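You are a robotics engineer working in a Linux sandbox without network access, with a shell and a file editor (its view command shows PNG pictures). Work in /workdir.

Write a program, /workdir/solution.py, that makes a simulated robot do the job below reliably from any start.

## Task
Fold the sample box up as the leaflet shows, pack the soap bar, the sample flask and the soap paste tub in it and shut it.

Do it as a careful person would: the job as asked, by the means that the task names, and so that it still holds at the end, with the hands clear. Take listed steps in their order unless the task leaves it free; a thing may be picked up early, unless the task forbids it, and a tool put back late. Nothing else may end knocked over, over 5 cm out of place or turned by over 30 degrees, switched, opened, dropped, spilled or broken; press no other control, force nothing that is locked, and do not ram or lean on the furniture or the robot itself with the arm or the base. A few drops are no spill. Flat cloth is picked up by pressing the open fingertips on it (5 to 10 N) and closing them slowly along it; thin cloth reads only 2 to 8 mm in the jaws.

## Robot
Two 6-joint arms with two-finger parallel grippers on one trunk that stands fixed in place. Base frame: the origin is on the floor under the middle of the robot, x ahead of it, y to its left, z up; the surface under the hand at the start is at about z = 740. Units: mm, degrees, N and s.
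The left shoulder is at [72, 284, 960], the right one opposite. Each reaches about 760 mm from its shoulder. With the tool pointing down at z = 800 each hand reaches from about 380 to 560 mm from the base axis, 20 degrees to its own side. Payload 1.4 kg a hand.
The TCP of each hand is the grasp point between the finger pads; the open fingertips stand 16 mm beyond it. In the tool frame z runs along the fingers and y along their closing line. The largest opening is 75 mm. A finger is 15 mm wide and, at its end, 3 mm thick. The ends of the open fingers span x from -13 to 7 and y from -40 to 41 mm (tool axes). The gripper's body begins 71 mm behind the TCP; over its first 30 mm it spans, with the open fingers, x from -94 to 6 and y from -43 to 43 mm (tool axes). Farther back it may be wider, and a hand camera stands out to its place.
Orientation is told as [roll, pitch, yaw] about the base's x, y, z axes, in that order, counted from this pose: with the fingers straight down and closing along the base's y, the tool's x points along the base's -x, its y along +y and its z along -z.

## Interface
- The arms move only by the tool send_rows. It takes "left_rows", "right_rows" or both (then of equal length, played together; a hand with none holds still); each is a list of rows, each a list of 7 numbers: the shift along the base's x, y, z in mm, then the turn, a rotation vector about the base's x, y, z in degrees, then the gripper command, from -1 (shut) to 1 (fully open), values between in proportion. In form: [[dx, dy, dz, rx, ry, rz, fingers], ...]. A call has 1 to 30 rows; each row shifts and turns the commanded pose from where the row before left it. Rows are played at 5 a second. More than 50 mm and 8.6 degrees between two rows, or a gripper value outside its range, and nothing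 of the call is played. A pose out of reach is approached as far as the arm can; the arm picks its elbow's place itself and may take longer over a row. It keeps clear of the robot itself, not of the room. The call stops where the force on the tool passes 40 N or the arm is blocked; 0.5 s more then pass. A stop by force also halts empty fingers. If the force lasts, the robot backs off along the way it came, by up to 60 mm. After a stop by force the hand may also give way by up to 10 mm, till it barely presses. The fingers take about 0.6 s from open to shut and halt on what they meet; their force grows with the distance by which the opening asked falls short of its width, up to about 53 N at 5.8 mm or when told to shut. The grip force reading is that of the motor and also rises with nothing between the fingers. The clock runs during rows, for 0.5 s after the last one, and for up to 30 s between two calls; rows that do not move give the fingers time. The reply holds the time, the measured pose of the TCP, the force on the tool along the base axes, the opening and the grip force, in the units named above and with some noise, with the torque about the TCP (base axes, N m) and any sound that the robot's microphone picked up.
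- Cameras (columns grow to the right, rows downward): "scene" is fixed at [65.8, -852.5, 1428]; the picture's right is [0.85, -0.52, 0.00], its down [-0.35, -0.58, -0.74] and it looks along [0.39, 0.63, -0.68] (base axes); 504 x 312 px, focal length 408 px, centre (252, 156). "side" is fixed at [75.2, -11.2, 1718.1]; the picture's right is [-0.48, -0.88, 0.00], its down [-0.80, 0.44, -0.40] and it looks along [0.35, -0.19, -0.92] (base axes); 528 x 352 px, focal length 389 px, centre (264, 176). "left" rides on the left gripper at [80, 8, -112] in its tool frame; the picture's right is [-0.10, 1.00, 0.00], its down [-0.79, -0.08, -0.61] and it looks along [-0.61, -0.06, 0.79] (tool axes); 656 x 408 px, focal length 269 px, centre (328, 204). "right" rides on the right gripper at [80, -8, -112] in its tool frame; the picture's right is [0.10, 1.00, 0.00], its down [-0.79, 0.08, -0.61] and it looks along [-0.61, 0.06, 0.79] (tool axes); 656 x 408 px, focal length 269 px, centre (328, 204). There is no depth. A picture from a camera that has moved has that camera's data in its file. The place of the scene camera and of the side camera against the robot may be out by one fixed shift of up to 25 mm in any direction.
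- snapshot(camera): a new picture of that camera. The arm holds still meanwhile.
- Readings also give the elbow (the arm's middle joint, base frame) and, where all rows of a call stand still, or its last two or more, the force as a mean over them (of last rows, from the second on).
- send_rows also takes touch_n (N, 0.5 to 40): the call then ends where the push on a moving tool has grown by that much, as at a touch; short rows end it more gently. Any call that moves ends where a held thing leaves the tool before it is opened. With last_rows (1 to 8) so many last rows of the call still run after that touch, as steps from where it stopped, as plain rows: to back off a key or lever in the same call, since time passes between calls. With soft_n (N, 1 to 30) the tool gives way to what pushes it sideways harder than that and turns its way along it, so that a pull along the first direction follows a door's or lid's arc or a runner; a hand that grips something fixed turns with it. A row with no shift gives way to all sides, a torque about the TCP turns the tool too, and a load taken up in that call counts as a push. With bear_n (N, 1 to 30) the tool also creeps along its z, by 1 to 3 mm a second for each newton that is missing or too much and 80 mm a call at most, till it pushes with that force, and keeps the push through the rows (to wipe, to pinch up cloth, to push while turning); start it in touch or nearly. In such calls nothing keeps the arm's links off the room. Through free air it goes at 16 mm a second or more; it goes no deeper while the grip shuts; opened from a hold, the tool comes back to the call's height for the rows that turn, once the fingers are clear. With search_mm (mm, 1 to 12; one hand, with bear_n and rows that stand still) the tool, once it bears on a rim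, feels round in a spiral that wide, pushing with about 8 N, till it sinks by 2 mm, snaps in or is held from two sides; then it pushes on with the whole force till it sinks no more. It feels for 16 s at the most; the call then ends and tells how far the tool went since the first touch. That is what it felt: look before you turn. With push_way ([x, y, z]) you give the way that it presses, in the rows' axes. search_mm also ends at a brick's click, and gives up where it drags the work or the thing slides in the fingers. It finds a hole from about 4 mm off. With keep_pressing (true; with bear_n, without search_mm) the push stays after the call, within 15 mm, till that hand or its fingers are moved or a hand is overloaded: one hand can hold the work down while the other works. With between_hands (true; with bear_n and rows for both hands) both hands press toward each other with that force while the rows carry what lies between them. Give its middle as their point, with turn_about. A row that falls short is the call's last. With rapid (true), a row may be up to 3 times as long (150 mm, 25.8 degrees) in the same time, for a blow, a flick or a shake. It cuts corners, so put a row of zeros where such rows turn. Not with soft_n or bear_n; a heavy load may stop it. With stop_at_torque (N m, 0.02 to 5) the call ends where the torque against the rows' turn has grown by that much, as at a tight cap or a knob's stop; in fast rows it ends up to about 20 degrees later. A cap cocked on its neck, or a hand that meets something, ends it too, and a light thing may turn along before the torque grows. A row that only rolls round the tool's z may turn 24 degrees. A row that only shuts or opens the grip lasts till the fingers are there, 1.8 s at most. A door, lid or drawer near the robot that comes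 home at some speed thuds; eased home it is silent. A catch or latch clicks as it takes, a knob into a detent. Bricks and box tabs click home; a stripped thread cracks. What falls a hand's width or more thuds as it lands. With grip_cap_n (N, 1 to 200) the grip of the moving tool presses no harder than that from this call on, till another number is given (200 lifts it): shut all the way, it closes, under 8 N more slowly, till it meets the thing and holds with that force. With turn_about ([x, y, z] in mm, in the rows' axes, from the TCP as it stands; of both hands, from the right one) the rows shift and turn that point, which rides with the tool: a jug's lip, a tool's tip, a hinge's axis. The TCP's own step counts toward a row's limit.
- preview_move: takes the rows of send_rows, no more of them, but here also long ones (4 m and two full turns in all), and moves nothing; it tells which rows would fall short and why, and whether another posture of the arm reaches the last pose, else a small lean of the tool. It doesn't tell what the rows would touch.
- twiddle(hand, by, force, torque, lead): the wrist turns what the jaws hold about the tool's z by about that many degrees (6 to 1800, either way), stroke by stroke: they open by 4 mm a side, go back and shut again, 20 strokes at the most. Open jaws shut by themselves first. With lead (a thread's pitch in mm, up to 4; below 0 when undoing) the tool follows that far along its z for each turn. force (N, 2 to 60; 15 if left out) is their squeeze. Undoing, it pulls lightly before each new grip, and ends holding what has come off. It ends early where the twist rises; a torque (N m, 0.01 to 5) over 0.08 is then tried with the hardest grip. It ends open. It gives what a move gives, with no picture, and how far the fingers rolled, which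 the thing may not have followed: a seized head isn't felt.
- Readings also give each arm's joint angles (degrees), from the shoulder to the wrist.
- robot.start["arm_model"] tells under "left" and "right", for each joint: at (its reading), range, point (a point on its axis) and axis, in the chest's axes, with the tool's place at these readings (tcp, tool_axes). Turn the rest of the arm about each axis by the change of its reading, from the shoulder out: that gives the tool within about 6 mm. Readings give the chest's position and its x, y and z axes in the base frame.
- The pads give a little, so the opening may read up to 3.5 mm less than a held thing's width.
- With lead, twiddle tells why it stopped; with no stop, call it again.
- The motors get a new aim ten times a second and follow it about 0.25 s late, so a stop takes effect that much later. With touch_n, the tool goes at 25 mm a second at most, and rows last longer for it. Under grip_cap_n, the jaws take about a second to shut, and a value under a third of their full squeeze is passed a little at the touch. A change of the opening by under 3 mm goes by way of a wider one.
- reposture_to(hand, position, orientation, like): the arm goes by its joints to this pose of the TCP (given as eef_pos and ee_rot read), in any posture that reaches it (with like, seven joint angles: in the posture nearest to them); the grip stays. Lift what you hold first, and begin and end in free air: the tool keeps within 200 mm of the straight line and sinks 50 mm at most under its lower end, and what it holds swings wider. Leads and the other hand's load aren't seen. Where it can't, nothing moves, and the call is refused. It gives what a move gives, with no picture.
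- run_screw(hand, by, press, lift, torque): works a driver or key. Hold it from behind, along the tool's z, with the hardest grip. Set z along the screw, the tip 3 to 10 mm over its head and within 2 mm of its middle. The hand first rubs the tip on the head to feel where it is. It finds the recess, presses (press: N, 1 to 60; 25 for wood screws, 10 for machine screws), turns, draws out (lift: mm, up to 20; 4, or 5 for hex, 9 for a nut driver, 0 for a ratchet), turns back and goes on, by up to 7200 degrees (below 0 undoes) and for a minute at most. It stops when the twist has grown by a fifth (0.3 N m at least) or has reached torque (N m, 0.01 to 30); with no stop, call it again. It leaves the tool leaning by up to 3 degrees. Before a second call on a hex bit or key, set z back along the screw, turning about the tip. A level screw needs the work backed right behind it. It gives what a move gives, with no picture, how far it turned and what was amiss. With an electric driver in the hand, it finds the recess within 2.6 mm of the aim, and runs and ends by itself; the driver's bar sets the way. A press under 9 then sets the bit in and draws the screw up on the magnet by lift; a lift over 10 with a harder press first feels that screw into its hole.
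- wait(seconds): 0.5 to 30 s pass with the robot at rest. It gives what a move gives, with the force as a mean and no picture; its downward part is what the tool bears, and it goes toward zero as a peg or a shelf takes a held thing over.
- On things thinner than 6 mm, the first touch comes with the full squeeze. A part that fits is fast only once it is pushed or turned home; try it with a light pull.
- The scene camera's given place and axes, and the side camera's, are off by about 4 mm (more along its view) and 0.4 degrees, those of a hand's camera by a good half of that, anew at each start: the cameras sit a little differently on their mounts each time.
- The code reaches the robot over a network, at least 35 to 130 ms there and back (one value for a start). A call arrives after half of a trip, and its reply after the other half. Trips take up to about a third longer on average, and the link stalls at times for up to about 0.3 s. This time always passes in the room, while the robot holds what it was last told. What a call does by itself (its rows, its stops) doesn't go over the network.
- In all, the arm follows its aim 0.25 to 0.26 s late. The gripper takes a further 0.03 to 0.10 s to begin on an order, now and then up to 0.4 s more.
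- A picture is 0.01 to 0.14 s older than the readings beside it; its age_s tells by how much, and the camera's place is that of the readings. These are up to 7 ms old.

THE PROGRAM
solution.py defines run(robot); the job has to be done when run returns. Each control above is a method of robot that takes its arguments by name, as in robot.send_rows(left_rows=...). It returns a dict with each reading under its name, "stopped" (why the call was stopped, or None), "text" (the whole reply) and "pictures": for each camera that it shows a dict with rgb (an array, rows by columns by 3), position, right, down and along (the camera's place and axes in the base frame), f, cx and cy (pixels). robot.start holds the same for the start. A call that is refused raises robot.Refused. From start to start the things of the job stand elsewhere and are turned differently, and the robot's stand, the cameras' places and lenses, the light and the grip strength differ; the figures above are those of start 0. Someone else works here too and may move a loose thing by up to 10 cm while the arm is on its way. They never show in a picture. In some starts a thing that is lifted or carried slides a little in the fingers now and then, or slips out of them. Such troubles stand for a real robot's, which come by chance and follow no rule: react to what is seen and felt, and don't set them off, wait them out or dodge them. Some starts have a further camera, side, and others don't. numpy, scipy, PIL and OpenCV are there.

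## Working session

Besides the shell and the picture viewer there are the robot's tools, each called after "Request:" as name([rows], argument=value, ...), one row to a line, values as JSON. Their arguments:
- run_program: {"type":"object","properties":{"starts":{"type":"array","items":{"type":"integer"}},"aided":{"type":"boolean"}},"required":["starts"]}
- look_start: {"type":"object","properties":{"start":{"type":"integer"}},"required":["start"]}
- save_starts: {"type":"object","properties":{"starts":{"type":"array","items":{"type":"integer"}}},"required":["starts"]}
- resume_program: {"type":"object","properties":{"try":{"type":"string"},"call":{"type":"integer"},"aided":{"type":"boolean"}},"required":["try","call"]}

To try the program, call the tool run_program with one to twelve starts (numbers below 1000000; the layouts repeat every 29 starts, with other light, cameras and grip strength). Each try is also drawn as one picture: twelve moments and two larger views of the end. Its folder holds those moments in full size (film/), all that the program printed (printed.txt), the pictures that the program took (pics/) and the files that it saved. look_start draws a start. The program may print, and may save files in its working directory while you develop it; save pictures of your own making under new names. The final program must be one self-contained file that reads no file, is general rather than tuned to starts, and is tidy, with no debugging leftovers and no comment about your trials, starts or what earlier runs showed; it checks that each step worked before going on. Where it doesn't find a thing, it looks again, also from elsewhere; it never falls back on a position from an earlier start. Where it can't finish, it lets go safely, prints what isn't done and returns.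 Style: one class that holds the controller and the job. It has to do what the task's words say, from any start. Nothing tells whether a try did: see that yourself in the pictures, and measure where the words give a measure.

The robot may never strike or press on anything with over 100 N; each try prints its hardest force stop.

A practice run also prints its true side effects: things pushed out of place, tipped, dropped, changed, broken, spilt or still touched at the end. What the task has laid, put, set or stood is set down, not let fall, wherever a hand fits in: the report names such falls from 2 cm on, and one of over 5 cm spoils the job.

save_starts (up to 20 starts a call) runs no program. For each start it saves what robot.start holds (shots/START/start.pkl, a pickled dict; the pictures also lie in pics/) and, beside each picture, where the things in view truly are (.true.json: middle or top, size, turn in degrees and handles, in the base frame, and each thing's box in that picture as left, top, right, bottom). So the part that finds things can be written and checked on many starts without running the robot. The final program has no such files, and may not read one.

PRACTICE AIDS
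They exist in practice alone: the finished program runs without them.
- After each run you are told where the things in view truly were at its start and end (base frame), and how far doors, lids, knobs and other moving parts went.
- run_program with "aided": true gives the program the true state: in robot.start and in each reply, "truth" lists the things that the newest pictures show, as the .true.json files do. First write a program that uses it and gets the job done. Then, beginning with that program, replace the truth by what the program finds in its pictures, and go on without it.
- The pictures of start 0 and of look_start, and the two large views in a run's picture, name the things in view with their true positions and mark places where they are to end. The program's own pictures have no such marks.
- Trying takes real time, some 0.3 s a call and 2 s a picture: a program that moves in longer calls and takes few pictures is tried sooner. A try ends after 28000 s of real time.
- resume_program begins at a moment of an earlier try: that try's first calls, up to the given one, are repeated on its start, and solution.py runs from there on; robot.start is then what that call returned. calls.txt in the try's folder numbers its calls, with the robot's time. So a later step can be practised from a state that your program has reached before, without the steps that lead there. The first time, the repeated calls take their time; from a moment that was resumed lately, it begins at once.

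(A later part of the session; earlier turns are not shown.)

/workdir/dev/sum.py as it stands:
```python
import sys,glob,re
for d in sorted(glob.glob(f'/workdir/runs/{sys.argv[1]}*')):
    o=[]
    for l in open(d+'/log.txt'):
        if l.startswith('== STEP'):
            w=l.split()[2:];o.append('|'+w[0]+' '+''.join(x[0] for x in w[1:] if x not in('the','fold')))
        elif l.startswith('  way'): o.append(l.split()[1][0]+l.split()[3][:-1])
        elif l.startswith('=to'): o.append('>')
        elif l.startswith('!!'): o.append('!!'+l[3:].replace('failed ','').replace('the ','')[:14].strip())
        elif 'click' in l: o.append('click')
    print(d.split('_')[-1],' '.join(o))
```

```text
truly, parts that move: sample box back wall turns from 90 (shut) to 0 (open) degrees: -0 at the start, -4 to 90.5 on the way, 88 at the end; sample box right back ear turns from 90 (shut) to 0 (open) degrees: 0 at the start, -6.8 to 148.5 on the way, 90.3 at the end; sample box right side turns from 90 (shut) to 0 (open) degrees: 0 at the start, 0 to 139.1 on the way, 89.5 at the end; sample box lid turns from 90 (shut) to 0 (open) degrees: 0 at the start, -3.8 to 93.7 on the way, 93.7 at the end; sample box right lid wing turns from 90 (shut) to 0 (open) degrees: 0 at the start, 0 to 151.2 on the way, 89 at the end; sample box left front ear turns from 90 (shut) to 0 (open) degrees: -0 at the start, -6.5 to 150.8 on the way, 89.6 at the end; sample box left back ear turns from 90 (shut) to 0 (open) degrees: 0 at the start, -6.6 to 152 on the way, 89.5 at the end; sample box left side turns from 90 (shut) to 0 (open) degrees: 0 at the start, 0 to 138.9 on the way, 89.5 at the end
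Could not fold the left lid wing up: the card slipped out of the fingers
The box is folded, packed and shut.

start 66: the program ran to its end; ended at 2819 s after 1159 calls; force stops 0; side effects: none; picture: runs/096_start66/film.png
truly, at the start (base frame, mm): sample box middle [257.0, 110.0, 741.0], turned 48.0 degrees; soap bar middle [430.0, -91.0, 751.0], turned 51.0 degrees; sample box inside top [255.0, 111.0, 743.0], turned 48.0 degrees; sample flask middle [559.0, -25.0, 750.0], turned -19.0 degrees; soap paste tub middle [659.0, 131.0, 750.0], turned 115.0 degrees; sample box right side middle [335.0, 196.0, 741.0], turned to 0.0 degrees (shut 90.0, open 0.0); sample box left front ear middle [258.0, -48.0, 741.0], turned to -0.0 degrees (shut 90.0, open 0.0); sample box right front ear middle [414.0, 124.0, 741.0], turned to -0.0 degrees (shut 90.0, open 0.0); sample box inner wall middle [376.0, 2.0, 741.0], turned to -0.0 degrees (shut 90.0, open 0.0); sample box wall top middle [356.0, 20.0, 741.0], turned to -0.0 degrees (shut 90.0, open 0.0); box folding leaflet middle [476.0, 354.0, 873.0], turned -46.0 degrees; sample box front wall middle [335.0, 39.0, 741.0], turned to -0.0 degrees (shut 90.0, open 0.0); sample box right back ear middle [257.0, 267.0, 741.0], turned to 0.0 degrees (shut 90.0, open 0.0); sample box back wall middle [178.0, 182.0, 741.0], turned to -0.0 degrees (shut 90.0, open 0.0); sample box left side middle [178.0, 24.0, 741.0], turned to -0.0 degrees (shut 90.0, open 0.0); sample box right lid wing middle [172.0, 330.0, 741.0], turned to 0.0 degrees (shut 90.0, open 0.0)
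truly, at the end (base frame, mm): sample box middle [327.0, 5.0, 741.0], turned 5.0 degrees; soap bar middle [361.0, -13.0, 754.0], turned 4.0 degrees; sample box inside top [327.0, 7.0, 743.0], turned 5.0 degrees; sample flask middle [305.0, 45.0, 753.0], turned 5.0 degrees; soap paste tub middle [284.0, -24.0, 753.0], turned 175.0 degrees; box folding leaflet middle [476.0, 354.0, 873.0], turned -46.0 degrees; sample box wall top middle [334.0, -73.0, 791.0], turned to 83.0 degrees (shut 90.0, open 0.0); sample box back wall middle [319.0, 88.0, 766.0], turned to 87.5 degrees (shut 90.0, open 0.0); sample box left front ear middle [272.0, -79.0, 766.0], turned to 89.6 degrees (shut 90.0, open 0.0); sample box front wall middle [335.0, -76.0, 766.0], turned to 89.5 degrees (shut 90.0, open 0.0); sample box right back ear middle [383.0, 90.0, 766.0], turned to 89.4 degrees (shut 90.0, open 0.0); sample box inner wall middle [334.0, -69.0, 767.0], turned to 96.1 degrees (shut 90.0, open 0.0); sample box lid flap middle [334.0, -64.0, 765.0], turned to 85.3 degrees (shut 90.0, open 0.0); sample box right front ear middle [397.0, -67.0, 766.0], turned to 89.6 degrees (shut 90.0, open 0.0); sample box lid middle [326.0, 12.0, 788.0], turned to 94.4 degrees (shut 90.0, open 0.0)
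truly, parts that move: sample box right side turns from 90 (shut) to 0 (open) degrees: 0 at the start, 0 to 138.3 on the way, 89.6 at the end; sample box left front ear turns from 90 (shut) to 0 (open) degrees: -0 at the start, -6.8 to 151.6 on the way, 89.6 at the end; sample box right front ear turns from 90 (shut) to 0 (open) degrees: -0 at the start, -5.4 to 149.1 on the way, 89.6 at the end; sample box inner wall turns from 90 (shut) to 0 (open) degrees: -0 at the start, -0 to 125.6 on the way, 96.1 at the end; sample box wall top turns from 90 (shut) to 0 (open) degrees: -0 at the start, -1 to 85.2 on the way, 83 at the end; sample box front wall turns from 90 (shut) to 0 (open) degrees: -0 at the start, -0.1 to 90.6 on the way, 89.5 at the end; sample box right back ear turns from 90 (shut) to 0 (open) degrees: 0 at the start, -5.6 to 148.9 on the way, 89.4 at the end; sample box back wall turns from 90 (shut) to 0 (open) degrees: -0 at the start, -2.7 to 90.5 on the way, 87.5 at the end
Could not fold the lid flap in: the card slipped out of the fingers
Could not fold the lid flap in: the card slipped out of the fingers
The box is folded, packed and shut.

start 97: the program ran to its end; ended at 2587 s after 1069 calls; force stops 2, the hardest at 40 N; side effects: none; picture: runs/096_start97/film.png
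truly, at the start (base frame, mm): sample box middle [354.0, 189.0, 741.0], turned 29.0 degrees; soap bar middle [334.0, -96.0, 751.0], turned 89.0 degrees; sample box inside top [353.0, 190.0, 743.0], turned 29.0 degrees; sample flask middle [525.0, -117.0, 750.0], turned 30.0 degrees; soap paste tub middle [391.0, -220.0, 750.0], turned -52.0 degrees; sample box left side middle [253.0, 132.0, 741.0], turned to 0.0 degrees (shut 90.0, open 0.0); sample box left front ear middle [306.0, 38.0, 741.0], turned to -0.0 degrees (shut 90.0, open 0.0); sample box front wall middle [406.0, 96.0, 741.0], turned to -0.0 degrees (shut 90.0, open 0.0); sample box wall top middle [420.0, 72.0, 741.0], turned to -0.0 degrees (shut 90.0, open 0.0); refill can middle [430.0, -485.0, 823.0], turned -90.0 degrees; sample box inner wall middle [433.0, 48.0, 741.0], turned to -0.0 degrees (shut 90.0, open 0.0); sample box left back ear middle [201.0, 224.0, 741.0], turned to 0.0 degrees (shut 90.0, open 0.0); sample box back wall middle [302.0, 282.0, 741.0], turned to -0.0 degrees (shut 90.0, open 0.0); sample box right side middle [455.0, 246.0, 741.0], turned to 0.0 degrees (shut 90.0, open 0.0); sample box right front ear middle [508.0, 152.0, 741.0], turned to -0.0 degrees (shut 90.0, open 0.0); sample box right back ear middle [403.0, 338.0, 741.0], turned to 0.0 degrees (shut 90.0, open 0.0)
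truly, at the end (base frame, mm): sample box middle [341.0, 164.0, 741.0], turned -21.0 degrees; soap bar middle [361.0, 134.0, 754.0], turned 158.0 degrees; sample box inside top [342.0, 165.0, 743.0], turned -21.0 degrees; sample flask middle [368.0, 200.0, 753.0], turned -21.0 degrees; soap paste tub middle [295.0, 159.0, 753.0], turned 20.0 degrees; refill can middle [430.0, -485.0, 823.0], turned -90.0 degrees; sample box left back ear middle [309.0, 260.0, 766.0], turned to 89.6 degrees (shut 90.0, open 0.0); sample box back wall middle [370.0, 241.0, 766.0], turned to 87.6 degrees (shut 90.0, open 0.0); sample box left lid wing middle [263.0, 198.0, 768.0], turned to 95.0 degrees (shut 90.0, open 0.0); sample box lid middle [344.0, 170.0, 787.0], turned to 94.8 degrees (shut 90.0, open 0.0); sample box left side middle [255.0, 196.0, 766.0], turned to 89.7 degrees (shut 90.0, open 0.0); sample box right back ear middle [429.0, 214.0, 766.0], turned to 89.6 degrees (shut 90.0, open 0.0); sample box wall top middle [313.0, 90.0, 791.0], turned to 87.0 degrees (shut 90.0, open 0.0); sample box left front ear middle [255.0, 112.0, 766.0], turned to 89.6 degrees (shut 90.0, open 0.0); sample box right lid wing middle [422.0, 138.0, 768.0], turned to 95.9 degrees (shut 90.0, open 0.0); sample box lid flap middle [316.0, 98.0, 764.0], turned to 84.9 degrees (shut 90.0, open 0.0)
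truly, parts that move: sample box left side turns from 90 (shut) to 0 (open) degrees: 0 at the start, 0 to 140 on the way, 89.7 at the end; sample box left front ear turns from 90 (shut) to 0 (open) degrees: -0 at the start, -7.9 to 151 on the way, 89.6 at the end; sample box front wall turns from 90 (shut) to 0 (open) degrees: -0 at the start, -0.2 to 90.6 on the way, 89.4 at the end; sample box wall top turns from 90 (shut) to 0 (open) degrees: -0 at the start, -1.3 to 89.6 on the way, 87 at the end; sample box inner wall turns from 90 (shut) to 0 (open) degrees: -0 at the start, -0 to 126.8 on the way, 92.1 at the end; sample box left back ear turns from 90 (shut) to 0 (open) degrees: 0 at the start, -8.2 to 150.4 on the way, 89.6 at the end; sample box back wall turns from 90 (shut) to 0 (open) degrees: -0 at the start, -1.2 to 90.5 on the way, 87.6 at the end; sample box right side turns from 90 (shut) to 0 (open) degrees: 0 at the start, 0 to 140.2 on the way, 89.7 at the end
Could not fold the left side up: the card slipped out of the fingers
Could not fold the left side up: the card slipped out of the fingers
Could not fold the left lid wing up: the card slipped out of the fingers
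The box is folded, packed and shut.

start 75: the program ran to its end; ended at 2268 s after 954 calls; force stops 1, the hardest at 40 N; side effects: none; picture: runs/096_start75/film.png
truly, at the start (base frame, mm): sample box middle [365.0, 162.0, 741.0], turned -6.0 degrees; soap bar middle [348.0, -142.0, 751.0], turned -84.0 degrees; sample box inside top [365.0, 164.0, 743.0], turned -6.0 degrees; sample flask middle [590.0, -178.0, 750.0], turned -36.0 degrees; soap paste tub middle [454.0, -145.0, 750.0], turned 61.0 degrees; sample box front wall middle [353.0, 57.0, 741.0], turned to -0.0 degrees (shut 90.0, open 0.0); sample box left side middle [249.0, 175.0, 741.0], turned to 0.0 degrees (shut 90.0, open 0.0); sample box left front ear middle [238.0, 68.0, 741.0], turned to -0.0 degrees (shut 90.0, open 0.0); sample box wall top middle [350.0, 29.0, 741.0], turned to -0.0 degrees (shut 90.0, open 0.0); sample box inner wall middle [347.0, 2.0, 741.0], turned to 0.0 degrees (shut 90.0, open 0.0); sample box back wall middle [377.0, 268.0, 741.0], turned to -0.0 degrees (shut 90.0, open 0.0); sample box right side middle [480.0, 149.0, 741.0], turned to 0.0 degrees (shut 90.0, open 0.0); sample box right front ear middle [468.0, 43.0, 741.0], turned to -0.0 degrees (shut 90.0, open 0.0); sample box left back ear middle [261.0, 280.0, 741.0], turned to 0.0 degrees (shut 90.0, open 0.0); sample box right back ear middle [492.0, 254.0, 741.0], turned to 0.0 degrees (shut 90.0, open 0.0); sample box lid middle [388.0, 368.0, 741.0], turned to 0.0 degrees (shut 90.0, open 0.0)
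truly, at the end (base frame, mm): sample box middle [330.0, 175.0, 741.0], turned -11.0 degrees; soap bar middle [365.0, 152.0, 754.0], turned -10.0 degrees; sample box inside top [331.0, 176.0, 743.0], turned -11.0 degrees; sample flask middle [330.0, 217.0, 753.0], turned -12.0 degrees; sample box left back ear middle [283.0, 264.0, 766.0], turned to 89.4 degrees (shut 90.0, open 0.0); sample box back wall middle [347.0, 255.0, 766.0], turned to 87.7 degrees (shut 90.0, open 0.0); sample box lid middle [332.0, 181.0, 787.0], turned to 94.8 degrees (shut 90.0, open 0.0); sample box left lid wing middle [246.0, 196.0, 768.0], turned to 91.6 degrees (shut 90.0, open 0.0); sample box left side middle [240.0, 193.0, 766.0], turned to 89.7 degrees (shut 90.0, open 0.0); refill can middle [480.0, -535.0, 823.0], turned -90.0 degrees; sample box wall top middle [315.0, 98.0, 791.0], turned to 87.5 degrees (shut 90.0, open 0.0); sample box right lid wing middle [415.0, 162.0, 768.0], turned to 93.2 degrees (shut 90.0, open 0.0); sample box right side middle [420.0, 156.0, 766.0], turned to 89.7 degrees (shut 90.0, open 0.0); sample box left front ear middle [253.0, 110.0, 766.0], turned to 89.6 degrees (shut 90.0, open 0.0); sample box lid flap middle [316.0, 106.0, 764.0], turned to 84.9 degrees (shut 90.0, open 0.0); sample box inner wall middle [315.0, 101.0, 767.0], turned to 91.6 degrees (shut 90.0, open 0.0)
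truly, parts that move: sample box front wall turns from 90 (shut) to 0 (open) degrees: -0 at the start, -0.2 to 90.6 on the way, 89.4 at the end; sample box left side turns from 90 (shut) to 0 (open) degrees: 0 at the start, 0 to 139.2 on the way, 89.7 at the end; sample box left front ear turns from 90 (shut) to 0 (open) degrees: -0 at the start, -6.7 to 149.9 on the way, 89.6 at the end; sample box wall top turns from 90 (shut) to 0 (open) degrees: -0 at the start, -1.3 to 88.9 on the way, 87.5 at the end; sample box inner wall turns from 90 (shut) to 0 (open) degrees: 0 at the start, 0 to 125.5 on the way, 91.6 at the end; sample box back wall turns from 90 (shut) to 0 (open) degrees: -0 at the start, -1.9 to 90.5 on the way, 87.7 at the end; sample box right side turns from 90 (shut) to 0 (open) degrees: 0 at the start, 0 to 140.1 on the way, 89.7 at the end; sample box right front ear turns from 90 (shut) to 0 (open) degrees: -0 at the start, -8.2 to 149.5 on the way, 89.6 at the end
Could not fold the right side up: the card slipped out of the fingers
Could not fold the right side up: the card slipped out of the fingers
Could not fold the right lid wing up: the card slipped out of the fingers
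The box is folded, packed and shut.

start 76: the program ran to its end; ended at 2395 s after 998 calls; force stops 1, the hardest at 40 N; side effects: none; picture: runs/096_start76/film.png
truly, at the start (base frame, mm): sample box middle [424.0, 93.0, 741.0], turned 34.0 degrees; soap bar middle [553.0, -139.0, 751.0], turned -49.0 degrees; sample box inside top [423.0, 94.0, 743.0], turned 34.0 degrees; sample flask middle [683.0, -185.0, 750.0], turned 19.0 degrees; soap paste tub middle [652.0, -53.0, 750.0], turned 60.0 degrees; sample box left back ear middle [269.0, 117.0, 741.0], turned to 0.0 degrees (shut 90.0, open 0.0); sample box back wall middle [365.0, 181.0, 741.0], turned to -0.0 degrees (shut 90.0, open 0.0); sample box left side middle [328.0, 29.0, 741.0], turned to 0.0 degrees (shut 90.0, open 0.0); sample box left lid wing middle [220.0, 209.0, 741.0], turned to 0.0 degrees (shut 90.0, open 0.0); sample box lid middle [309.0, 265.0, 741.0], turned to 0.0 degrees (shut 90.0, open 0.0); sample box right back ear middle [462.0, 245.0, 741.0], turned to 0.0 degrees (shut 90.0, open 0.0); sample box right lid wing middle [396.0, 327.0, 741.0], turned to 0.0 degrees (shut 90.0, open 0.0); sample box left front ear middle [388.0, -61.0, 741.0], turned to -0.0 degrees (shut 90.0, open 0.0); sample box right side middle [521.0, 157.0, 741.0], turned to 0.0 degrees (shut 90.0, open 0.0); sample box lid flap middle [256.0, 346.0, 741.0], turned to 0.0 degrees (shut 90.0, open 0.0); sample box front wall middle [483.0, 5.0, 741.0], turned to -0.0 degrees (shut 90.0, open 0.0)
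truly, at the end (base frame, mm): sample box middle [385.0, 193.0, 741.0], turned -165.0 degrees; soap bar middle [344.0, 199.0, 754.0], turned 14.0 degrees; sample box inside top [385.0, 191.0, 743.0], turned -165.0 degrees; sample flask middle [412.0, 152.0, 753.0], turned 16.0 degrees; soap paste tub middle [418.0, 225.0, 753.0], turned -165.0 degrees; sample box wall top middle [364.0, 269.0, 791.0], turned to 82.4 degrees (shut 90.0, open 0.0); sample box right front ear middle [304.0, 253.0, 766.0], turned to 89.6 degrees (shut 90.0, open 0.0); sample box front wall middle [364.0, 272.0, 766.0], turned to 89.5 degrees (shut 90.0, open 0.0); sample box inner wall middle [365.0, 265.0, 767.0], turned to 96.7 degrees (shut 90.0, open 0.0); sample box lid flap middle [367.0, 261.0, 765.0], turned to 85.4 degrees (shut 90.0, open 0.0); sample box lid middle [387.0, 186.0, 788.0], turned to 94.4 degrees (shut 90.0, open 0.0); sample box left front ear middle [425.0, 285.0, 766.0], turned to 89.6 degrees (shut 90.0, open 0.0); sample box right lid wing middle [303.0, 167.0, 769.0], turned to 93.8 degrees (shut 90.0, open 0.0); sample box right side middle [296.0, 169.0, 766.0], turned to 89.6 degrees (shut 90.0, open 0.0); sample box left lid wing middle [469.0, 211.0, 769.0], turned to 93.2 degrees (shut 90.0, open 0.0); sample box left side middle [473.0, 217.0, 766.0], turned to 89.6 degrees (shut 90.0, open 0.0)
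truly, parts that move: sample box left back ear turns from 90 (shut) to 0 (open) degrees: 0 at the start, -6.5 to 150.1 on the way, 89.6 at the end; sample box back wall turns from 90 (shut) to 0 (open) degrees: -0 at the start, -2 to 90.5 on the way, 87.6 at the end; sample box left side turns from 90 (shut) to 0 (open) degrees: 0 at the start, 0 to 138.8 on the way, 89.6 at the end; sample box left lid wing turns from 90 (shut) to 0 (open) degrees: 0 at the start, 0 to 158.5 on the way, 93.2 at the end; sample box lid turns from 90 (shut) to 0 (open) degrees: 0 at the start, -1 to 94.4 on the way, 94.4 at the end; sample box right back ear turns from 90 (shut) to 0 (open) degrees: 0 at the start, -6.8 to 150.1 on the way, 89.5 at the end; sample box right lid wing turns from 90 (shut) to 0 (open) degrees: 0 at the start, 0 to 159 on the way, 93.8 at the end; sample box left front ear turns from 90 (shut) to 0 (open) degrees: -0 at the start, -6.3 to 152 on the way, 89.6 at the end
Could not fold the right front ear in: the box is not where it was
Could not fold the right front ear in: the box is not where it was
Could not fold the right front ear in: the arm was stopped on its way
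The box is folded, packed and shut.

start 51: the program ran to its end; ended at 2458 s after 975 calls; force stops 0; side effects: none; picture: runs/096_start51/film.png
truly, at the start (base frame, mm): sample box middle [346.0, 142.0, 741.0], turned 45.0 degrees; soap bar middle [455.0, -138.0, 751.0], turned 24.0 degrees; sample box inside top [344.0, 143.0, 743.0], turned 45.0 degrees; sample flask middle [534.0, -199.0, 750.0], turned -171.0 degrees; soap paste tub middle [542.0, -50.0, 750.0], turned 178.0 degrees; sample box right side middle [428.0, 223.0, 741.0], turned to 0.0 degrees (shut 90.0, open 0.0); sample box back wall middle [271.0, 217.0, 741.0], turned to -0.0 degrees (shut 90.0, open 0.0); sample box right back ear middle [354.0, 298.0, 741.0], turned to 0.0 degrees (shut 90.0, open 0.0); box folding leaflet middle [467.0, 364.0, 873.0], turned -47.0 degrees; sample box front wall middle [420.0, 66.0, 741.0], turned to -0.0 degrees (shut 90.0, open 0.0); sample box left side middle [263.0, 60.0, 741.0], turned to 0.0 degrees (shut 90.0, open 0.0); sample box right front ear middle [504.0, 147.0, 741.0], turned to -0.0 degrees (shut 90.0, open 0.0); sample box wall top middle [440.0, 46.0, 741.0], turned to -0.0 degrees (shut 90.0, open 0.0); sample box left back ear middle [189.0, 135.0, 741.0], turned to 0.0 degrees (shut 90.0, open 0.0); sample box inner wall middle [459.0, 27.0, 741.0], turned to 0.0 degrees (shut 90.0, open 0.0); sample box lid middle [200.0, 289.0, 741.0], turned to 0.0 degrees (shut 90.0, open 0.0)
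truly, at the end (base frame, mm): sample box middle [348.0, 157.0, 741.0], turned -174.0 degrees; soap bar middle [380.0, 179.0, 754.0], turned 7.0 degrees; sample box inside top [349.0, 156.0, 743.0], turned -174.0 degrees; sample flask middle [352.0, 112.0, 753.0], turned -174.0 degrees; soap paste tub middle [306.0, 170.0, 753.0], turned -83.0 degrees; sample box wall top middle [340.0, 235.0, 791.0], turned to 84.8 degrees (shut 90.0, open 0.0); box folding leaflet middle [470.0, 366.0, 873.0], turned -46.0 degrees; sample box right front ear middle [278.0, 229.0, 766.0], turned to 89.6 degrees (shut 90.0, open 0.0); sample box front wall middle [340.0, 239.0, 766.0], turned to 89.4 degrees (shut 90.0, open 0.0); sample box inner wall middle [340.0, 232.0, 767.0], turned to 94.4 degrees (shut 90.0, open 0.0); sample box lid flap middle [341.0, 227.0, 768.0], turned to 87.0 degrees (shut 90.0, open 0.0); sample box left front ear middle [402.0, 242.0, 766.0], turned to 89.6 degrees (shut 90.0, open 0.0); sample box lid middle [349.0, 151.0, 789.0], turned to 92.9 degrees (shut 90.0, open 0.0); sample box right lid wing middle [264.0, 144.0, 770.0], turned to 95.1 degrees (shut 90.0, open 0.0); sample box right side middle [257.0, 147.0, 766.0], turned to 89.4 degrees (shut 90.0, open 0.0); sample box left lid wing middle [433.0, 163.0, 770.0], turned to 96.2 degrees (shut 90.0, open 0.0)
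truly, parts that move: sample box right side turns from 90 (shut) to 0 (open) degrees: 0 at the start, 0 to 139.5 on the way, 89.4 at the end; sample box back wall turns from 90 (shut) to 0 (open) degrees: -0 at the start, -3.4 to 90.5 on the way, 88.2 at the end; sample box right back ear turns from 90 (shut) to 0 (open) degrees: 0 at the start, -7.2 to 149.6 on the way, 89.5 at the end; sample box front wall turns from 90 (shut) to 0 (open) degrees: -0 at the start, -0.5 to 90.6 on the way, 89.4 at the end; sample box left side turns from 90 (shut) to 0 (open) degrees: 0 at the start, 0 to 138.8 on the way, 89.4 at the end; sample box right front ear turns from 90 (shut) to 0 (open) degrees: -0 at the start, -6.9 to 149.9 on the way, 89.6 at the end; sample box wall top turns from 90 (shut) to 0 (open) degrees: -0 at the start, -1.2 to 86.8 on the way, 84.8 at the end; sample box left back ear turns from 90 (shut) to 0 (open) degrees: 0 at the start, -6.5 to 150.2 on the way, 89.5 at the end
Could not fold the left back ear in: the arm was stopped on its way
The box is folded, packed and shut.

start 53: the program ran to its end; ended at 2431 s after 984 calls; force stops 0; side effects: none; picture: runs/096_start53/film.png
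truly, at the start (base frame, mm): sample box middle [332.0, 56.0, 741.0], turned 47.0 degrees; soap bar middle [511.0, -238.0, 751.0], turned 36.0 degrees; sample box inside top [331.0, 57.0, 743.0], turned 47.0 degrees; sample flask middle [425.0, -152.0, 750.0], turned -141.0 degrees; soap paste tub middle [638.0, -5.0, 750.0], turned 165.0 degrees; sample box back wall middle [254.0, 129.0, 741.0], turned to -0.0 degrees (shut 90.0, open 0.0); sample box right back ear middle [334.0, 213.0, 741.0], turned to 0.0 degrees (shut 90.0, open 0.0); sample box right side middle [411.0, 141.0, 741.0], turned to 0.0 degrees (shut 90.0, open 0.0); sample box left front ear middle [331.0, -102.0, 741.0], turned to -0.0 degrees (shut 90.0, open 0.0); sample box lid middle [181.0, 198.0, 741.0], turned to 0.0 degrees (shut 90.0, open 0.0); sample box left back ear middle [175.0, 44.0, 741.0], turned to 0.0 degrees (shut 90.0, open 0.0); sample box left side middle [252.0, -29.0, 741.0], turned to 0.0 degrees (shut 90.0, open 0.0); sample box right lid wing middle [251.0, 277.0, 741.0], turned to 0.0 degrees (shut 90.0, open 0.0); sample box front wall middle [409.0, -17.0, 741.0], turned to -0.0 degrees (shut 90.0, open 0.0); sample box right front ear middle [490.0, 67.0, 741.0], turned to -0.0 degrees (shut 90.0, open 0.0); sample box wall top middle [430.0, -36.0, 741.0], turned to -0.0 degrees (shut 90.0, open 0.0)
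truly, at the end (base frame, mm): sample box middle [361.0, 153.0, 741.0], turned -177.0 degrees; soap bar middle [390.0, 166.0, 754.0], turned 3.0 degrees; sample box inside top [361.0, 151.0, 743.0], turned -177.0 degrees; sample flask middle [364.0, 105.0, 753.0], turned -176.0 degrees; soap paste tub middle [309.0, 177.0, 753.0], turned 30.0 degrees; sample box wall top middle [356.0, 231.0, 791.0], turned to 84.0 degrees (shut 90.0, open 0.0); sample box right front ear middle [294.0, 227.0, 766.0], turned to 89.6 degrees (shut 90.0, open 0.0); sample box front wall middle [356.0, 235.0, 766.0], turned to 89.4 degrees (shut 90.0, open 0.0); sample box inner wall middle [356.0, 227.0, 767.0], turned to 95.1 degrees (shut 90.0, open 0.0); sample box lid flap middle [357.0, 223.0, 765.0], turned to 85.4 degrees (shut 90.0, open 0.0); box folding leaflet middle [513.0, 322.0, 873.0], turned -45.0 degrees; sample box left front ear middle [418.0, 235.0, 766.0], turned to 89.6 degrees (shut 90.0, open 0.0); sample box lid middle [361.0, 146.0, 788.0], turned to 94.3 degrees (shut 90.0, open 0.0); sample box right lid wing middle [275.0, 143.0, 769.0], turned to 91.0 degrees (shut 90.0, open 0.0); sample box right side middle [269.0, 147.0, 766.0], turned to 89.6 degrees (shut 90.0, open 0.0); sample box left lid wing middle [447.0, 154.0, 769.0], turned to 92.9 degrees (shut 90.0, open 0.0)
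truly, parts that move: sample box back wall turns from 90 (shut) to 0 (open) degrees: -0 at the start, -2.4 to 90.5 on the way, 87.6 at the end; sample box right back ear turns from 90 (shut) to 0 (open) degrees: 0 at the start, -6.8 to 149.2 on the way, 89.4 at the end; sample box right side turns from 90 (shut) to 0 (open) degrees: 0 at the start, 0 to 139.2 on the way, 89.6 at the end; sample box left front ear turns from 90 (shut) to 0 (open) degrees: -0 at the start, -6.6 to 151.6 on the way, 89.6 at the end; sample box lid turns from 90 (shut) to 0 (open) degrees: 0 at the start, -2 to 94.3 on the way, 94.3 at the end; sample box left back ear turns from 90 (shut) to 0 (open) degrees: 0 at the start, -6.8 to 150.1 on the way, 89.4 at the end; sample box left side turns from 90 (shut) to 0 (open) degrees: 0 at the start, 0 to 139 on the way, 89.6 at the end; sample box right lid wing turns from 90 (shut) to 0 (open) degrees: 0 at the start, 0 to 154.9 on the way, 91 at the end
Could not crease the inner wall: the card slipped out of the fingers
Could not pack the soap paste tub: it is not where it was
The box is folded, packed and shut.

start 57: the program ran to its end; ended at 2666 s after 1135 calls; force stops 1, the hardest at 40 N; side effects: none; picture: runs/096_start57/film.png
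truly, at the start (base frame, mm): sample box middle [434.0, 188.0, 741.0], turned 44.0 degrees; soap bar middle [607.0, 35.0, 751.0], turned -160.0 degrees; sample box inside top [433.0, 189.0, 743.0], turned 44.0 degrees; sample flask middle [643.0, -113.0, 750.0], turned 60.0 degrees; soap paste tub middle [447.0, -85.0, 750.0], turned 0.0 degrees; sample box back wall middle [360.0, 264.0, 741.0], turned to -0.0 degrees (shut 90.0, open 0.0); sample box left back ear middle [277.0, 184.0, 741.0], turned to 0.0 degrees (shut 90.0, open 0.0); sample box lid middle [291.0, 338.0, 741.0], turned to 0.0 degrees (shut 90.0, open 0.0); sample box left lid wing middle [212.0, 267.0, 741.0], turned to 0.0 degrees (shut 90.0, open 0.0); sample box left side middle [350.0, 107.0, 741.0], turned to 0.0 degrees (shut 90.0, open 0.0); sample box right back ear middle [445.0, 344.0, 741.0], turned to 0.0 degrees (shut 90.0, open 0.0); sample box left front ear middle [424.0, 30.0, 741.0], turned to -0.0 degrees (shut 90.0, open 0.0); sample box right lid wing middle [365.0, 413.0, 741.0], turned to 0.0 degrees (shut 90.0, open 0.0); sample box right side middle [518.0, 268.0, 741.0], turned to 0.0 degrees (shut 90.0, open 0.0); sample box lid flap middle [224.0, 407.0, 741.0], turned to 0.0 degrees (shut 90.0, open 0.0); sample box front wall middle [507.0, 111.0, 741.0], turned to -0.0 degrees (shut 90.0, open 0.0)
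truly, at the end (base frame, mm): sample box middle [324.0, 280.0, 741.0], turned -145.0 degrees; soap bar middle [285.0, 285.0, 754.0], turned -150.0 degrees; sample box inside top [325.0, 279.0, 743.0], turned -145.0 degrees; sample flask middle [344.0, 248.0, 753.0], turned -145.0 degrees; soap paste tub middle [342.0, 319.0, 753.0], turned 108.0 degrees; sample box wall top middle [279.0, 344.0, 791.0], turned to 87.9 degrees (shut 90.0, open 0.0); sample box lid middle [328.0, 275.0, 787.0], turned to 94.1 degrees (shut 90.0, open 0.0); sample box inner wall middle [281.0, 341.0, 767.0], turned to 91.2 degrees (shut 90.0, open 0.0); sample box front wall middle [277.0, 347.0, 766.0], turned to 89.4 degrees (shut 90.0, open 0.0); sample box lid flap middle [283.0, 337.0, 764.0], turned to 85.7 degrees (shut 90.0, open 0.0); sample box right front ear middle [228.0, 308.0, 766.0], turned to 89.6 degrees (shut 90.0, open 0.0); sample box left front ear middle [330.0, 380.0, 766.0], turned to 89.6 degrees (shut 90.0, open 0.0); sample box right lid wing middle [259.0, 228.0, 769.0], turned to 101.6 degrees (shut 90.0, open 0.0); sample box right side middle [250.0, 227.0, 766.0], turned to 89.6 degrees (shut 90.0, open 0.0); sample box left lid wing middle [397.0, 327.0, 768.0], turned to 91.5 degrees (shut 90.0, open 0.0); sample box left side middle [399.0, 333.0, 766.0], turned to 89.6 degrees (shut 90.0, open 0.0)
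truly, parts that move: sample box back wall turns from 90 (shut) to 0 (open) degrees: -0 at the start, -1.5 to 90.5 on the way, 88.2 at the end; sample box left back ear turns from 90 (shut) to 0 (open) degrees: 0 at the start, -8.7 to 149.7 on the way, 89.5 at the end; sample box lid turns from 90 (shut) to 0 (open) degrees: 0 at the start, -3.1 to 94.2 on the way, 94.1 at the end; sample box left lid wing turns from 90 (shut) to 0 (open) degrees: 0 at the start, 0 to 154.6 on the way, 91.5 at the end; sample box left side turns from 90 (shut) to 0 (open) degrees: 0 at the start, 0 to 140.2 on the way, 89.6 at the end; sample box right back ear turns from 90 (shut) to 0 (open) degrees: 0 at the start, -8.4 to 148.6 on the way, 89.5 at the end; sample box left front ear turns from 90 (shut) to 0 (open) degrees: -0 at the start, -8.5 to 150.7 on the way, 89.6 at the end; sample box right lid wing turns from 90 (shut) to 0 (open) degrees: 0 at the start, 0 to 170.1 on the way, 101.6 at the end
Could not pack the sample flask: it is not where it was
The box is folded, packed and shut.

start 60: the program ran to its end; ended at 2745 s after 1133 calls; force stops 1, the hardest at 41 N; side effects: none; picture: runs/096_start60/film.png
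truly, at the start (base frame, mm): sample box middle [228.0, 268.0, 741.0], turned 85.0 degrees; soap bar middle [538.0, 206.0, 751.0], turned 174.0 degrees; sample box inside top [227.0, 269.0, 743.0], turned 85.0 degrees; sample flask middle [524.0, 420.0, 750.0], turned 126.0 degrees; soap paste tub middle [660.0, 253.0, 750.0], turned 60.0 degrees; sample box right side middle [239.0, 384.0, 741.0], turned to 0.0 degrees (shut 90.0, open 0.0); sample box right front ear middle [346.0, 374.0, 741.0], turned to -0.0 degrees (shut 90.0, open 0.0); sample box front wall middle [334.0, 259.0, 741.0], turned to -0.0 degrees (shut 90.0, open 0.0); sample box wall top middle [362.0, 256.0, 741.0], turned to -0.0 degrees (shut 90.0, open 0.0); sample box left front ear middle [325.0, 143.0, 741.0], turned to -0.0 degrees (shut 90.0, open 0.0); sample box left side middle [218.0, 153.0, 741.0], turned to 0.0 degrees (shut 90.0, open 0.0); sample box right back ear middle [134.0, 394.0, 741.0], turned to 0.0 degrees (shut 90.0, open 0.0); sample box inner wall middle [389.0, 254.0, 741.0], turned to -0.0 degrees (shut 90.0, open 0.0); sample box back wall middle [122.0, 278.0, 741.0], turned to -0.0 degrees (shut 90.0, open 0.0); box folding leaflet middle [254.0, 585.0, 873.0], turned 0.0 degrees; sample box left back ear middle [112.0, 163.0, 741.0], turned to 0.0 degrees (shut 90.0, open 0.0)
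truly, at the end (base frame, mm): sample box middle [507.0, 234.0, 741.0], turned -105.0 degrees; soap bar middle [488.0, 201.0, 754.0], turned 79.0 degrees; sample box inside top [508.0, 233.0, 743.0], turned -105.0 degrees; sample flask middle [621.0, 527.0, 750.0], turned -179.0 degrees; soap paste tub middle [319.0, 188.0, 766.0], turned -106.0 degrees; sample box wall top middle [431.0, 254.0, 791.0], turned to 75.9 degrees (shut 90.0, open 0.0); box folding leaflet middle [254.0, 585.0, 873.0], turned 0.0 degrees; sample box left front ear middle [447.0, 314.0, 767.0], turned to 89.6 degrees (shut 90.0, open 0.0); sample box front wall middle [428.0, 255.0, 766.0], turned to 89.6 degrees (shut 90.0, open 0.0); sample box inner wall middle [434.0, 253.0, 768.0], turned to 103.0 degrees (shut 90.0, open 0.0); sample box right front ear middle [415.0, 193.0, 767.0], turned to 89.6 degrees (shut 90.0, open 0.0); sample box left side middle [530.0, 323.0, 766.0], turned to 89.0 degrees (shut 90.0, open 0.0); sample box right side middle [483.0, 145.0, 766.0], turned to 88.8 degrees (shut 90.0, open 0.0); sample box left back ear middle [600.0, 276.0, 766.0], turned to 87.9 degrees (shut 90.0, open 0.0)
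truly, parts that move: sample box right side turns from 90 (shut) to 0 (open) degrees: 0 at the start, 0 to 139.4 on the way, 88.8 at the end; sample box right front ear turns from 90 (shut) to 0 (open) degrees: -0 at the start, -6.8 to 150.6 on the way, 89.6 at the end; sample box front wall turns from 90 (shut) to 0 (open) degrees: -0 at the start, -0.4 to 90.6 on the way, 89.6 at the end; sample box wall top turns from 90 (shut) to 0 (open) degrees: -0 at the start, -1.2 to 82.7 on the way, 75.9 at the end; sample box left front ear turns from 90 (shut) to 0 (open) degrees: -0 at the start, -6.1 to 150.2 on the way, 89.6 at the end; sample box left side turns from 90 (shut) to 0 (open) degrees: 0 at the start, 0 to 138.7 on the way, 89 at the end; sample box right back ear turns from 90 (shut) to 0 (open) degrees: 0 at the start, -7.1 to 149.8 on the way, 88.2 at the end; sample box inner wall turns from 90 (shut) to 0 (open) degrees: -0 at the start, -0 to 125 on the way, 103 at the end
Could not crease the inner wall: the card slipped out of the fingers
Could not pack the sample flask: it is not where it was

start 85: the program ran to its end; ended at 2524 s after 1050 calls; force stops 0; side effects: none; picture: runs/096_start85/film.png
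truly, at the start (base frame, mm): sample box middle [314.0, 292.0, 741.0], turned 116.0 degrees; soap bar middle [698.0, 214.0, 751.0], turned 144.0 degrees; sample box inside top [313.0, 292.0, 743.0], turned 116.0 degrees; sample flask middle [589.0, 255.0, 750.0], turned 89.0 degrees; soap paste tub middle [679.0, 355.0, 750.0], turned 86.0 degrees; sample box right side middle [264.0, 397.0, 741.0], turned to 0.0 degrees (shut 90.0, open 0.0); sample box left back ear middle [270.0, 142.0, 741.0], turned to 0.0 degrees (shut 90.0, open 0.0); sample box left lid wing middle [171.0, 105.0, 741.0], turned to 0.0 degrees (shut 90.0, open 0.0); sample box right front ear middle [360.0, 444.0, 741.0], turned to -0.0 degrees (shut 90.0, open 0.0); sample box front wall middle [410.0, 339.0, 741.0], turned to -0.0 degrees (shut 90.0, open 0.0); box folding leaflet middle [285.0, 591.0, 873.0], turned 0.0 degrees; sample box wall top middle [435.0, 351.0, 741.0], turned to -0.0 degrees (shut 90.0, open 0.0); sample box right back ear middle [169.0, 351.0, 741.0], turned to 0.0 degrees (shut 90.0, open 0.0); sample box back wall middle [219.0, 246.0, 741.0], turned to -0.0 degrees (shut 90.0, open 0.0); sample box inner wall middle [460.0, 363.0, 741.0], turned to -0.0 degrees (shut 90.0, open 0.0); sample box left side middle [365.0, 188.0, 741.0], turned to 0.0 degrees (shut 90.0, open 0.0)
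truly, at the end (base frame, mm): sample box middle [391.0, 255.0, 741.0], turned 171.0 degrees; soap bar middle [356.0, 280.0, 754.0], turned 172.0 degrees; sample box inside top [391.0, 254.0, 743.0], turned 171.0 degrees; sample flask middle [379.0, 210.0, 753.0], turned -9.0 degrees; soap paste tub middle [433.0, 264.0, 753.0], turned 130.0 degrees; sample box wall top middle [403.0, 333.0, 791.0], turned to 85.1 degrees (shut 90.0, open 0.0); sample box right front ear middle [342.0, 343.0, 766.0], turned to 89.6 degrees (shut 90.0, open 0.0); sample box right lid wing middle [305.0, 265.0, 769.0], turned to 93.1 degrees (shut 90.0, open 0.0); sample box right side middle [300.0, 270.0, 766.0], turned to 89.5 degrees (shut 90.0, open 0.0); sample box lid middle [390.0, 249.0, 788.0], turned to 94.0 degrees (shut 90.0, open 0.0); sample box inner wall middle [403.0, 329.0, 767.0], turned to 94.0 degrees (shut 90.0, open 0.0); sample box front wall middle [404.0, 336.0, 766.0], turned to 89.4 degrees (shut 90.0, open 0.0); sample box lid flap middle [402.0, 325.0, 765.0], turned to 85.8 degrees (shut 90.0, open 0.0); sample box right back ear middle [315.0, 188.0, 766.0], turned to 89.4 degrees (shut 90.0, open 0.0); box folding leaflet middle [284.0, 594.0, 873.0], turned 1.0 degrees; sample box left front ear middle [465.0, 323.0, 766.0], turned to 89.6 degrees (shut 90.0, open 0.0)
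truly, parts that move: sample box right side turns from 90 (shut) to 0 (open) degrees: 0 at the start, 0 to 138.5 on the way, 89.5 at the end; sample box left back ear turns from 90 (shut) to 0 (open) degrees: 0 at the start, -6.8 to 150.4 on the way, 89.4 at the end; sample box left lid wing turns from 90 (shut) to 0 (open) degrees: 0 at the start, 0 to 152.1 on the way, 88.8 at the end; sample box right front ear turns from 90 (shut) to 0 (open) degrees: -0 at the start, -5.7 to 149.9 on the way, 89.6 at the end; sample box front wall turns from 90 (shut) to 0 (open) degrees: -0 at the start, -0.2 to 90.7 on the way, 89.4 at the end; sample box wall top turns from 90 (shut) to 0 (open) degrees: -0 at the start, -1.4 to 88.1 on the way, 85.1 at the end; sample box right back ear turns from 90 (shut) to 0 (open) degrees: 0 at the start, -5.9 to 150.3 on the way, 89.4 at the end; sample box back wall turns from 90 (shut) to 0 (open) degrees: -0 at the start, -3.5 to 90.5 on the way, 87.8 at the end
Could not fold the left front ear in: the arm was stopped on its way
Could not fold the left lid wing up: the card slipped out of the fingers
The box is folded, packed and shut.
```

```bash
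cd /workdir && python3 dev/sum.py 096 2>&1 | tail -40; tail -30 runs/096_start60/printed.txt | cut -c1-300
```

```text
start51 |1 lsu l1.5 |2 rsu > l0.8 |3 lfei |4 rfei |5 rfei |6 lbei > r2.4 l0.6 |7 lbei > r1.8 l1.5 !!arm was stoppe |8 lbei |9 rbei |10 rbei |11 ciw l3.4 r3.4 > l3.0 |12 rfwo > l3.5 r1.5 click |13 llwu > r0.7 |14 llwi r1.6 |15 rlwu > r1.1 |16 rlwi > r0.3 |17 lfi > r1.1 |18 bwu > l2.7 r1.2 |19 psf r0.2 |20 psb l2.9 |21 pspt r1.7 |22 sl r0.1 l0.1 !!vision obs 7s
start53 |1 rsu l0.6 |2 lsu > l1.3 |3 lfei |4 rfei |5 rfei |6 lbei > r2.3 l0.4 |7 lbei |8 rbei |9 rbei > l4.2 r1.4 |10 ciw > r3.8 !!card slipped o |11 ciw r2.5 l2.6 > l3.2 |12 rfwo l2.6 r2.3 click |13 llwu > r1.3 |14 llwi r1.5 |15 rlwu > r1.3 |16 rlwi r1.7 |17 lfi > r1.6 |18 bwu > l3.0 r0.6 |19 psf r2.7 |20 psb r1.6 |21 pspt l1.7 !!it is not wher |22 pspt l1.0 |23 sl r0.1 l0.1
start57 |1 lsu l0.6 |2 rsu > l0.9 |3 lfei |4 rfei |5 rfei |6 lbei |7 lbei > r1.0 l0.2 |8 rbei |9 rbei > l2.6 r-0.1 |10 ciw > r2.3 |11 rfwo r1.3 > l5.2 r1.5 click |12 llwu > l2.0 |13 llwi r1.5 |14 rlwu > l1.4 |15 rlwi > l2.0 |16 lfi > l2.2 |17 bwu > l4.1 r2.5 |18 psf r2.2 !!it is not wher |19 psb r4.1 |20 psb l8.6 |21 psb l-0.2 |22 pspt l0.9 |23 pspt l1.6 |24 psf r5.1 |25 psf l3.2 |26 sl r4.3 l2.4 !!vision obs 7s
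start59 |1 rsu l0.5 |2 lsu l0.6 !!card slipped o |3 lsu l0.3 |4 lfei |5 rfei |6 rfei |7 lbei r0.9 > r2.9 l0.5 |8 lbei > r2.1 l1.0 |9 rbei |10 rbei > l2.2 r0.0 |11 ciw > r2.3 !!card slipped o |12 ciw > r1.9 |13 rfwo r2.1 > r4.4 l1.9 click |14 llwu > l3.0 |15 llwi > l1.0 |16 rlwu l0.3 |17 rlwi l0.3 |18 lfi > l1.4 !!card slipped o |19 lfi l1.4 |20 bwu > > > !!no arm can get |21 bwu > l6.5 r0.8 |22 psf r0.3 |23 psb r2.7 |24 pspt l2.1 |25 sl l4.1 r0.1 |26 pld r0.0 !!vision obs 6s
start60 |1 rsu l2.4 |2 lsu > l2.3 |3 lfei > r3.3 l0.8 |4 lfei |5 lfei > r1.3 l0.2 |6 rfei |7 rfei > l2.0 r1.2 |8 lbei > r3.6 l1.3 |9 lbei > r2.7 l0.6 |10 rbei |11 rbei l0.0 > l4.3 r3.0 |12 ciw > l3.8 !!card slipped o |13 ciw l3.1 |14 rfwo > l4.3 r2.3 click |15 llwu > l2.5 |16 llwi > l2.5 |17 rlwu l0.4 > r4.1 |18 rlwi > l3.2 |19 lfi l2.6 |20 bwu > !!vision obs 4s l5.0 r4.1 |21 psf l1.5 !!it is not wher |22 psb l2.2 |23 pspt l1.8 |24 pspt l4.1 |25 pspt l3.4 |26 pspt l3.4 |27 pspt l3.8
start64 |1 rsu l1.3 |2 lsu > l1.1 |3 lfei |4 rfei > l1.4 r0.2 |5 rfei |6 lbei |7 lbei |8 rbei |9 rbei |10 ciw > r3.5 |11 rfwo l5.7 > l7.3 r4.0 click |12 llwu > r2.4 |13 llwi r2.5 |14 rlwu > r1.5 |15 rlwi r1.5 |16 lfi > r4.1 |17 bwu > l4.1 r1.8 |18 psf l1.6 |19 psb r3.3 |20 psb r1.7 |21 pspt r11.2 |22 pspt l1.8 |23 sl r0.7 l0.0 !!vision obs 7s
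start65 |1 rsu l0.2 |2 lsu > l1.2 |3 lfei |4 rfei |5 rfei |6 lbei > r2.3 l0.4 |7 lbei |8 rbei |9 rbei |10 ciw > r2.1 |11 rfwo > r4.0 l1.0 click |12 llwu > > l1.8 !!card slipped o |13 llwu l3.0 |14 llwi r1.2 > l1.3 |15 rlwu l1.0 |16 rlwi l1.8 |17 lfi > r1.1 |18 bwu r0.3 > r4.5 l3.4 |19 psf r4.0 |20 psf l0.1 |21 psb r2.0 |22 pspt r0.6 |23 sl > l4.3 r1.0 !!vision obs 5s
start66 |1 rsu l2.3 |2 lsu > l1.7 |3 lfei |4 rfei |5 rfei |6 rfei > l4.4 r3.9 |7 lbei r0.8 > r3.1 l0.4 |8 lbei > r3.5 l2.0 |9 rbei |10 rbei r-0.6 > l2.9 r-0.3 |11 ciw > r3.2 |12 rfwo r0.4 > r4.8 l2.6 click |13 llwu > l3.4 |14 llwi l2.8 |15 rlwu l2.2 |16 rlwi l2.3 |17 lfi > l1.6 !!card slipped o |18 lfi l1.7 !!card slipped o |19 lfi l2.4 |20 bwu > l4.5 r3.0 |21 psf r3.4 !!leeway right 1 !!leeway right 1 |22 psf r0.1 |23 psf r1.5 |24 psb r0.3 |25 pspt l4.0 |26 pspt r1.2 |27 sl > l2.0 r0.1
start75 |1 rsu l3.0 !!card slipped o |2 rsu l2.8 !!card slipped o |3 rsu l2.9 |4 lsu > l2.6 |5 lfei |6 lfei |7 rfei > r2.8 l0.0 |8 rfei |9 lbei |10 rbei |11 ciw > > l1.7 |12 rfwo > r2.5 l2.1 click |13 llwu l3.1 |14 llwi l2.3 |15 rlwu l2.7 !!card slipped o |16 rlwu l2.7 |17 rlwi > l2.4 |18 lfi l1.7 |19 bwu l1.4 r1.2 |20 psf r1.2 |21 psf l0.4 |22 psb l0.8 |23 pspt r1.3 |24 sl > l2.2 r1.7
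start76 |1 lsu l0.2 |2 rsu l0.8 |3 lfei |4 rfei !!box is not whe |5 rfei !!box is not whe |6 rfei !!arm was stoppe |7 rfei > l3.6 r-0.2 |8 rfei |9 lbei |10 lbei |11 rbei |12 ciw r1.7 |13 rfwo r3.6 > l5.7 r3.5 click |14 llwu > r1.5 |15 llwi r1.5 |16 rlwu > r2.6 |17 rlwi r2.4 |18 lfi > r2.8 |19 bwu > l3.5 r1.9 |20 psf r3.3 |21 psb r3.2 |22 psb r2.2 |23 pspt r8.9 |24 pspt l0.7 |25 sl r1.0 l0.0 !!vision obs 7s
start85 |1 lsu l1.1 |2 rsu l1.4 |3 lfei |4 lfei |5 lfei > l4.0 r2.2 !!arm was stoppe |6 lfei |7 rfei |8 lbei |9 lbei > r2.1 l0.8 |10 rbei > l1.5 r1.0 |11 rbei > > l4.3 r2.5 |12 ciw > l3.4 |13 rfwo > l3.3 r1.8 click |14 llwu > l4.1 !!card slipped o |15 llwu > l1.8 |16 llwi l2.6 |17 rlwu > r3.9 |18 rlwi > l1.2 |19 lfi l1.5 |20 bwu > l5.1 r4.0 |21 psf l1.4 |22 psb l2.9 |23 psb l0.9 |24 pspt l3.0 |25 sl r1.2 l0.0 !!vision obs 7s
start97 |1 rsu l0.8 |2 lsu l2.7 !!card slipped o |3 lsu l2.8 !!card slipped o |4 lsu l2.8 |5 lsu l2.7 |6 lfei |7 rfei |8 rfei |9 lbei > l1.0 r1.0 |10 lbei |11 lbei > l2.8 r1.7 |12 rbei |13 ciw > r3.3 |14 rfwo > r4.1 l1.0 click |15 llwu > l0.7 !!card slipped o |16 llwu l0.7 |17 llwi l1.2 |18 rlwu l0.8 |19 rlwi l1.2 |20 lfi l0.7 |21 bwu > l2.9 r0.8 |22 psf r0.8 |23 psf l0.8 |24 psb l1.9 |25 pspt r2.6 |26 pspt r0.4 |27 pspt l2.6 |28 sl > l4.5 r3.2
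Could not crease the inner wall: the card slipped out of the fingers
Could not pack the sample flask: it is not where it was
```

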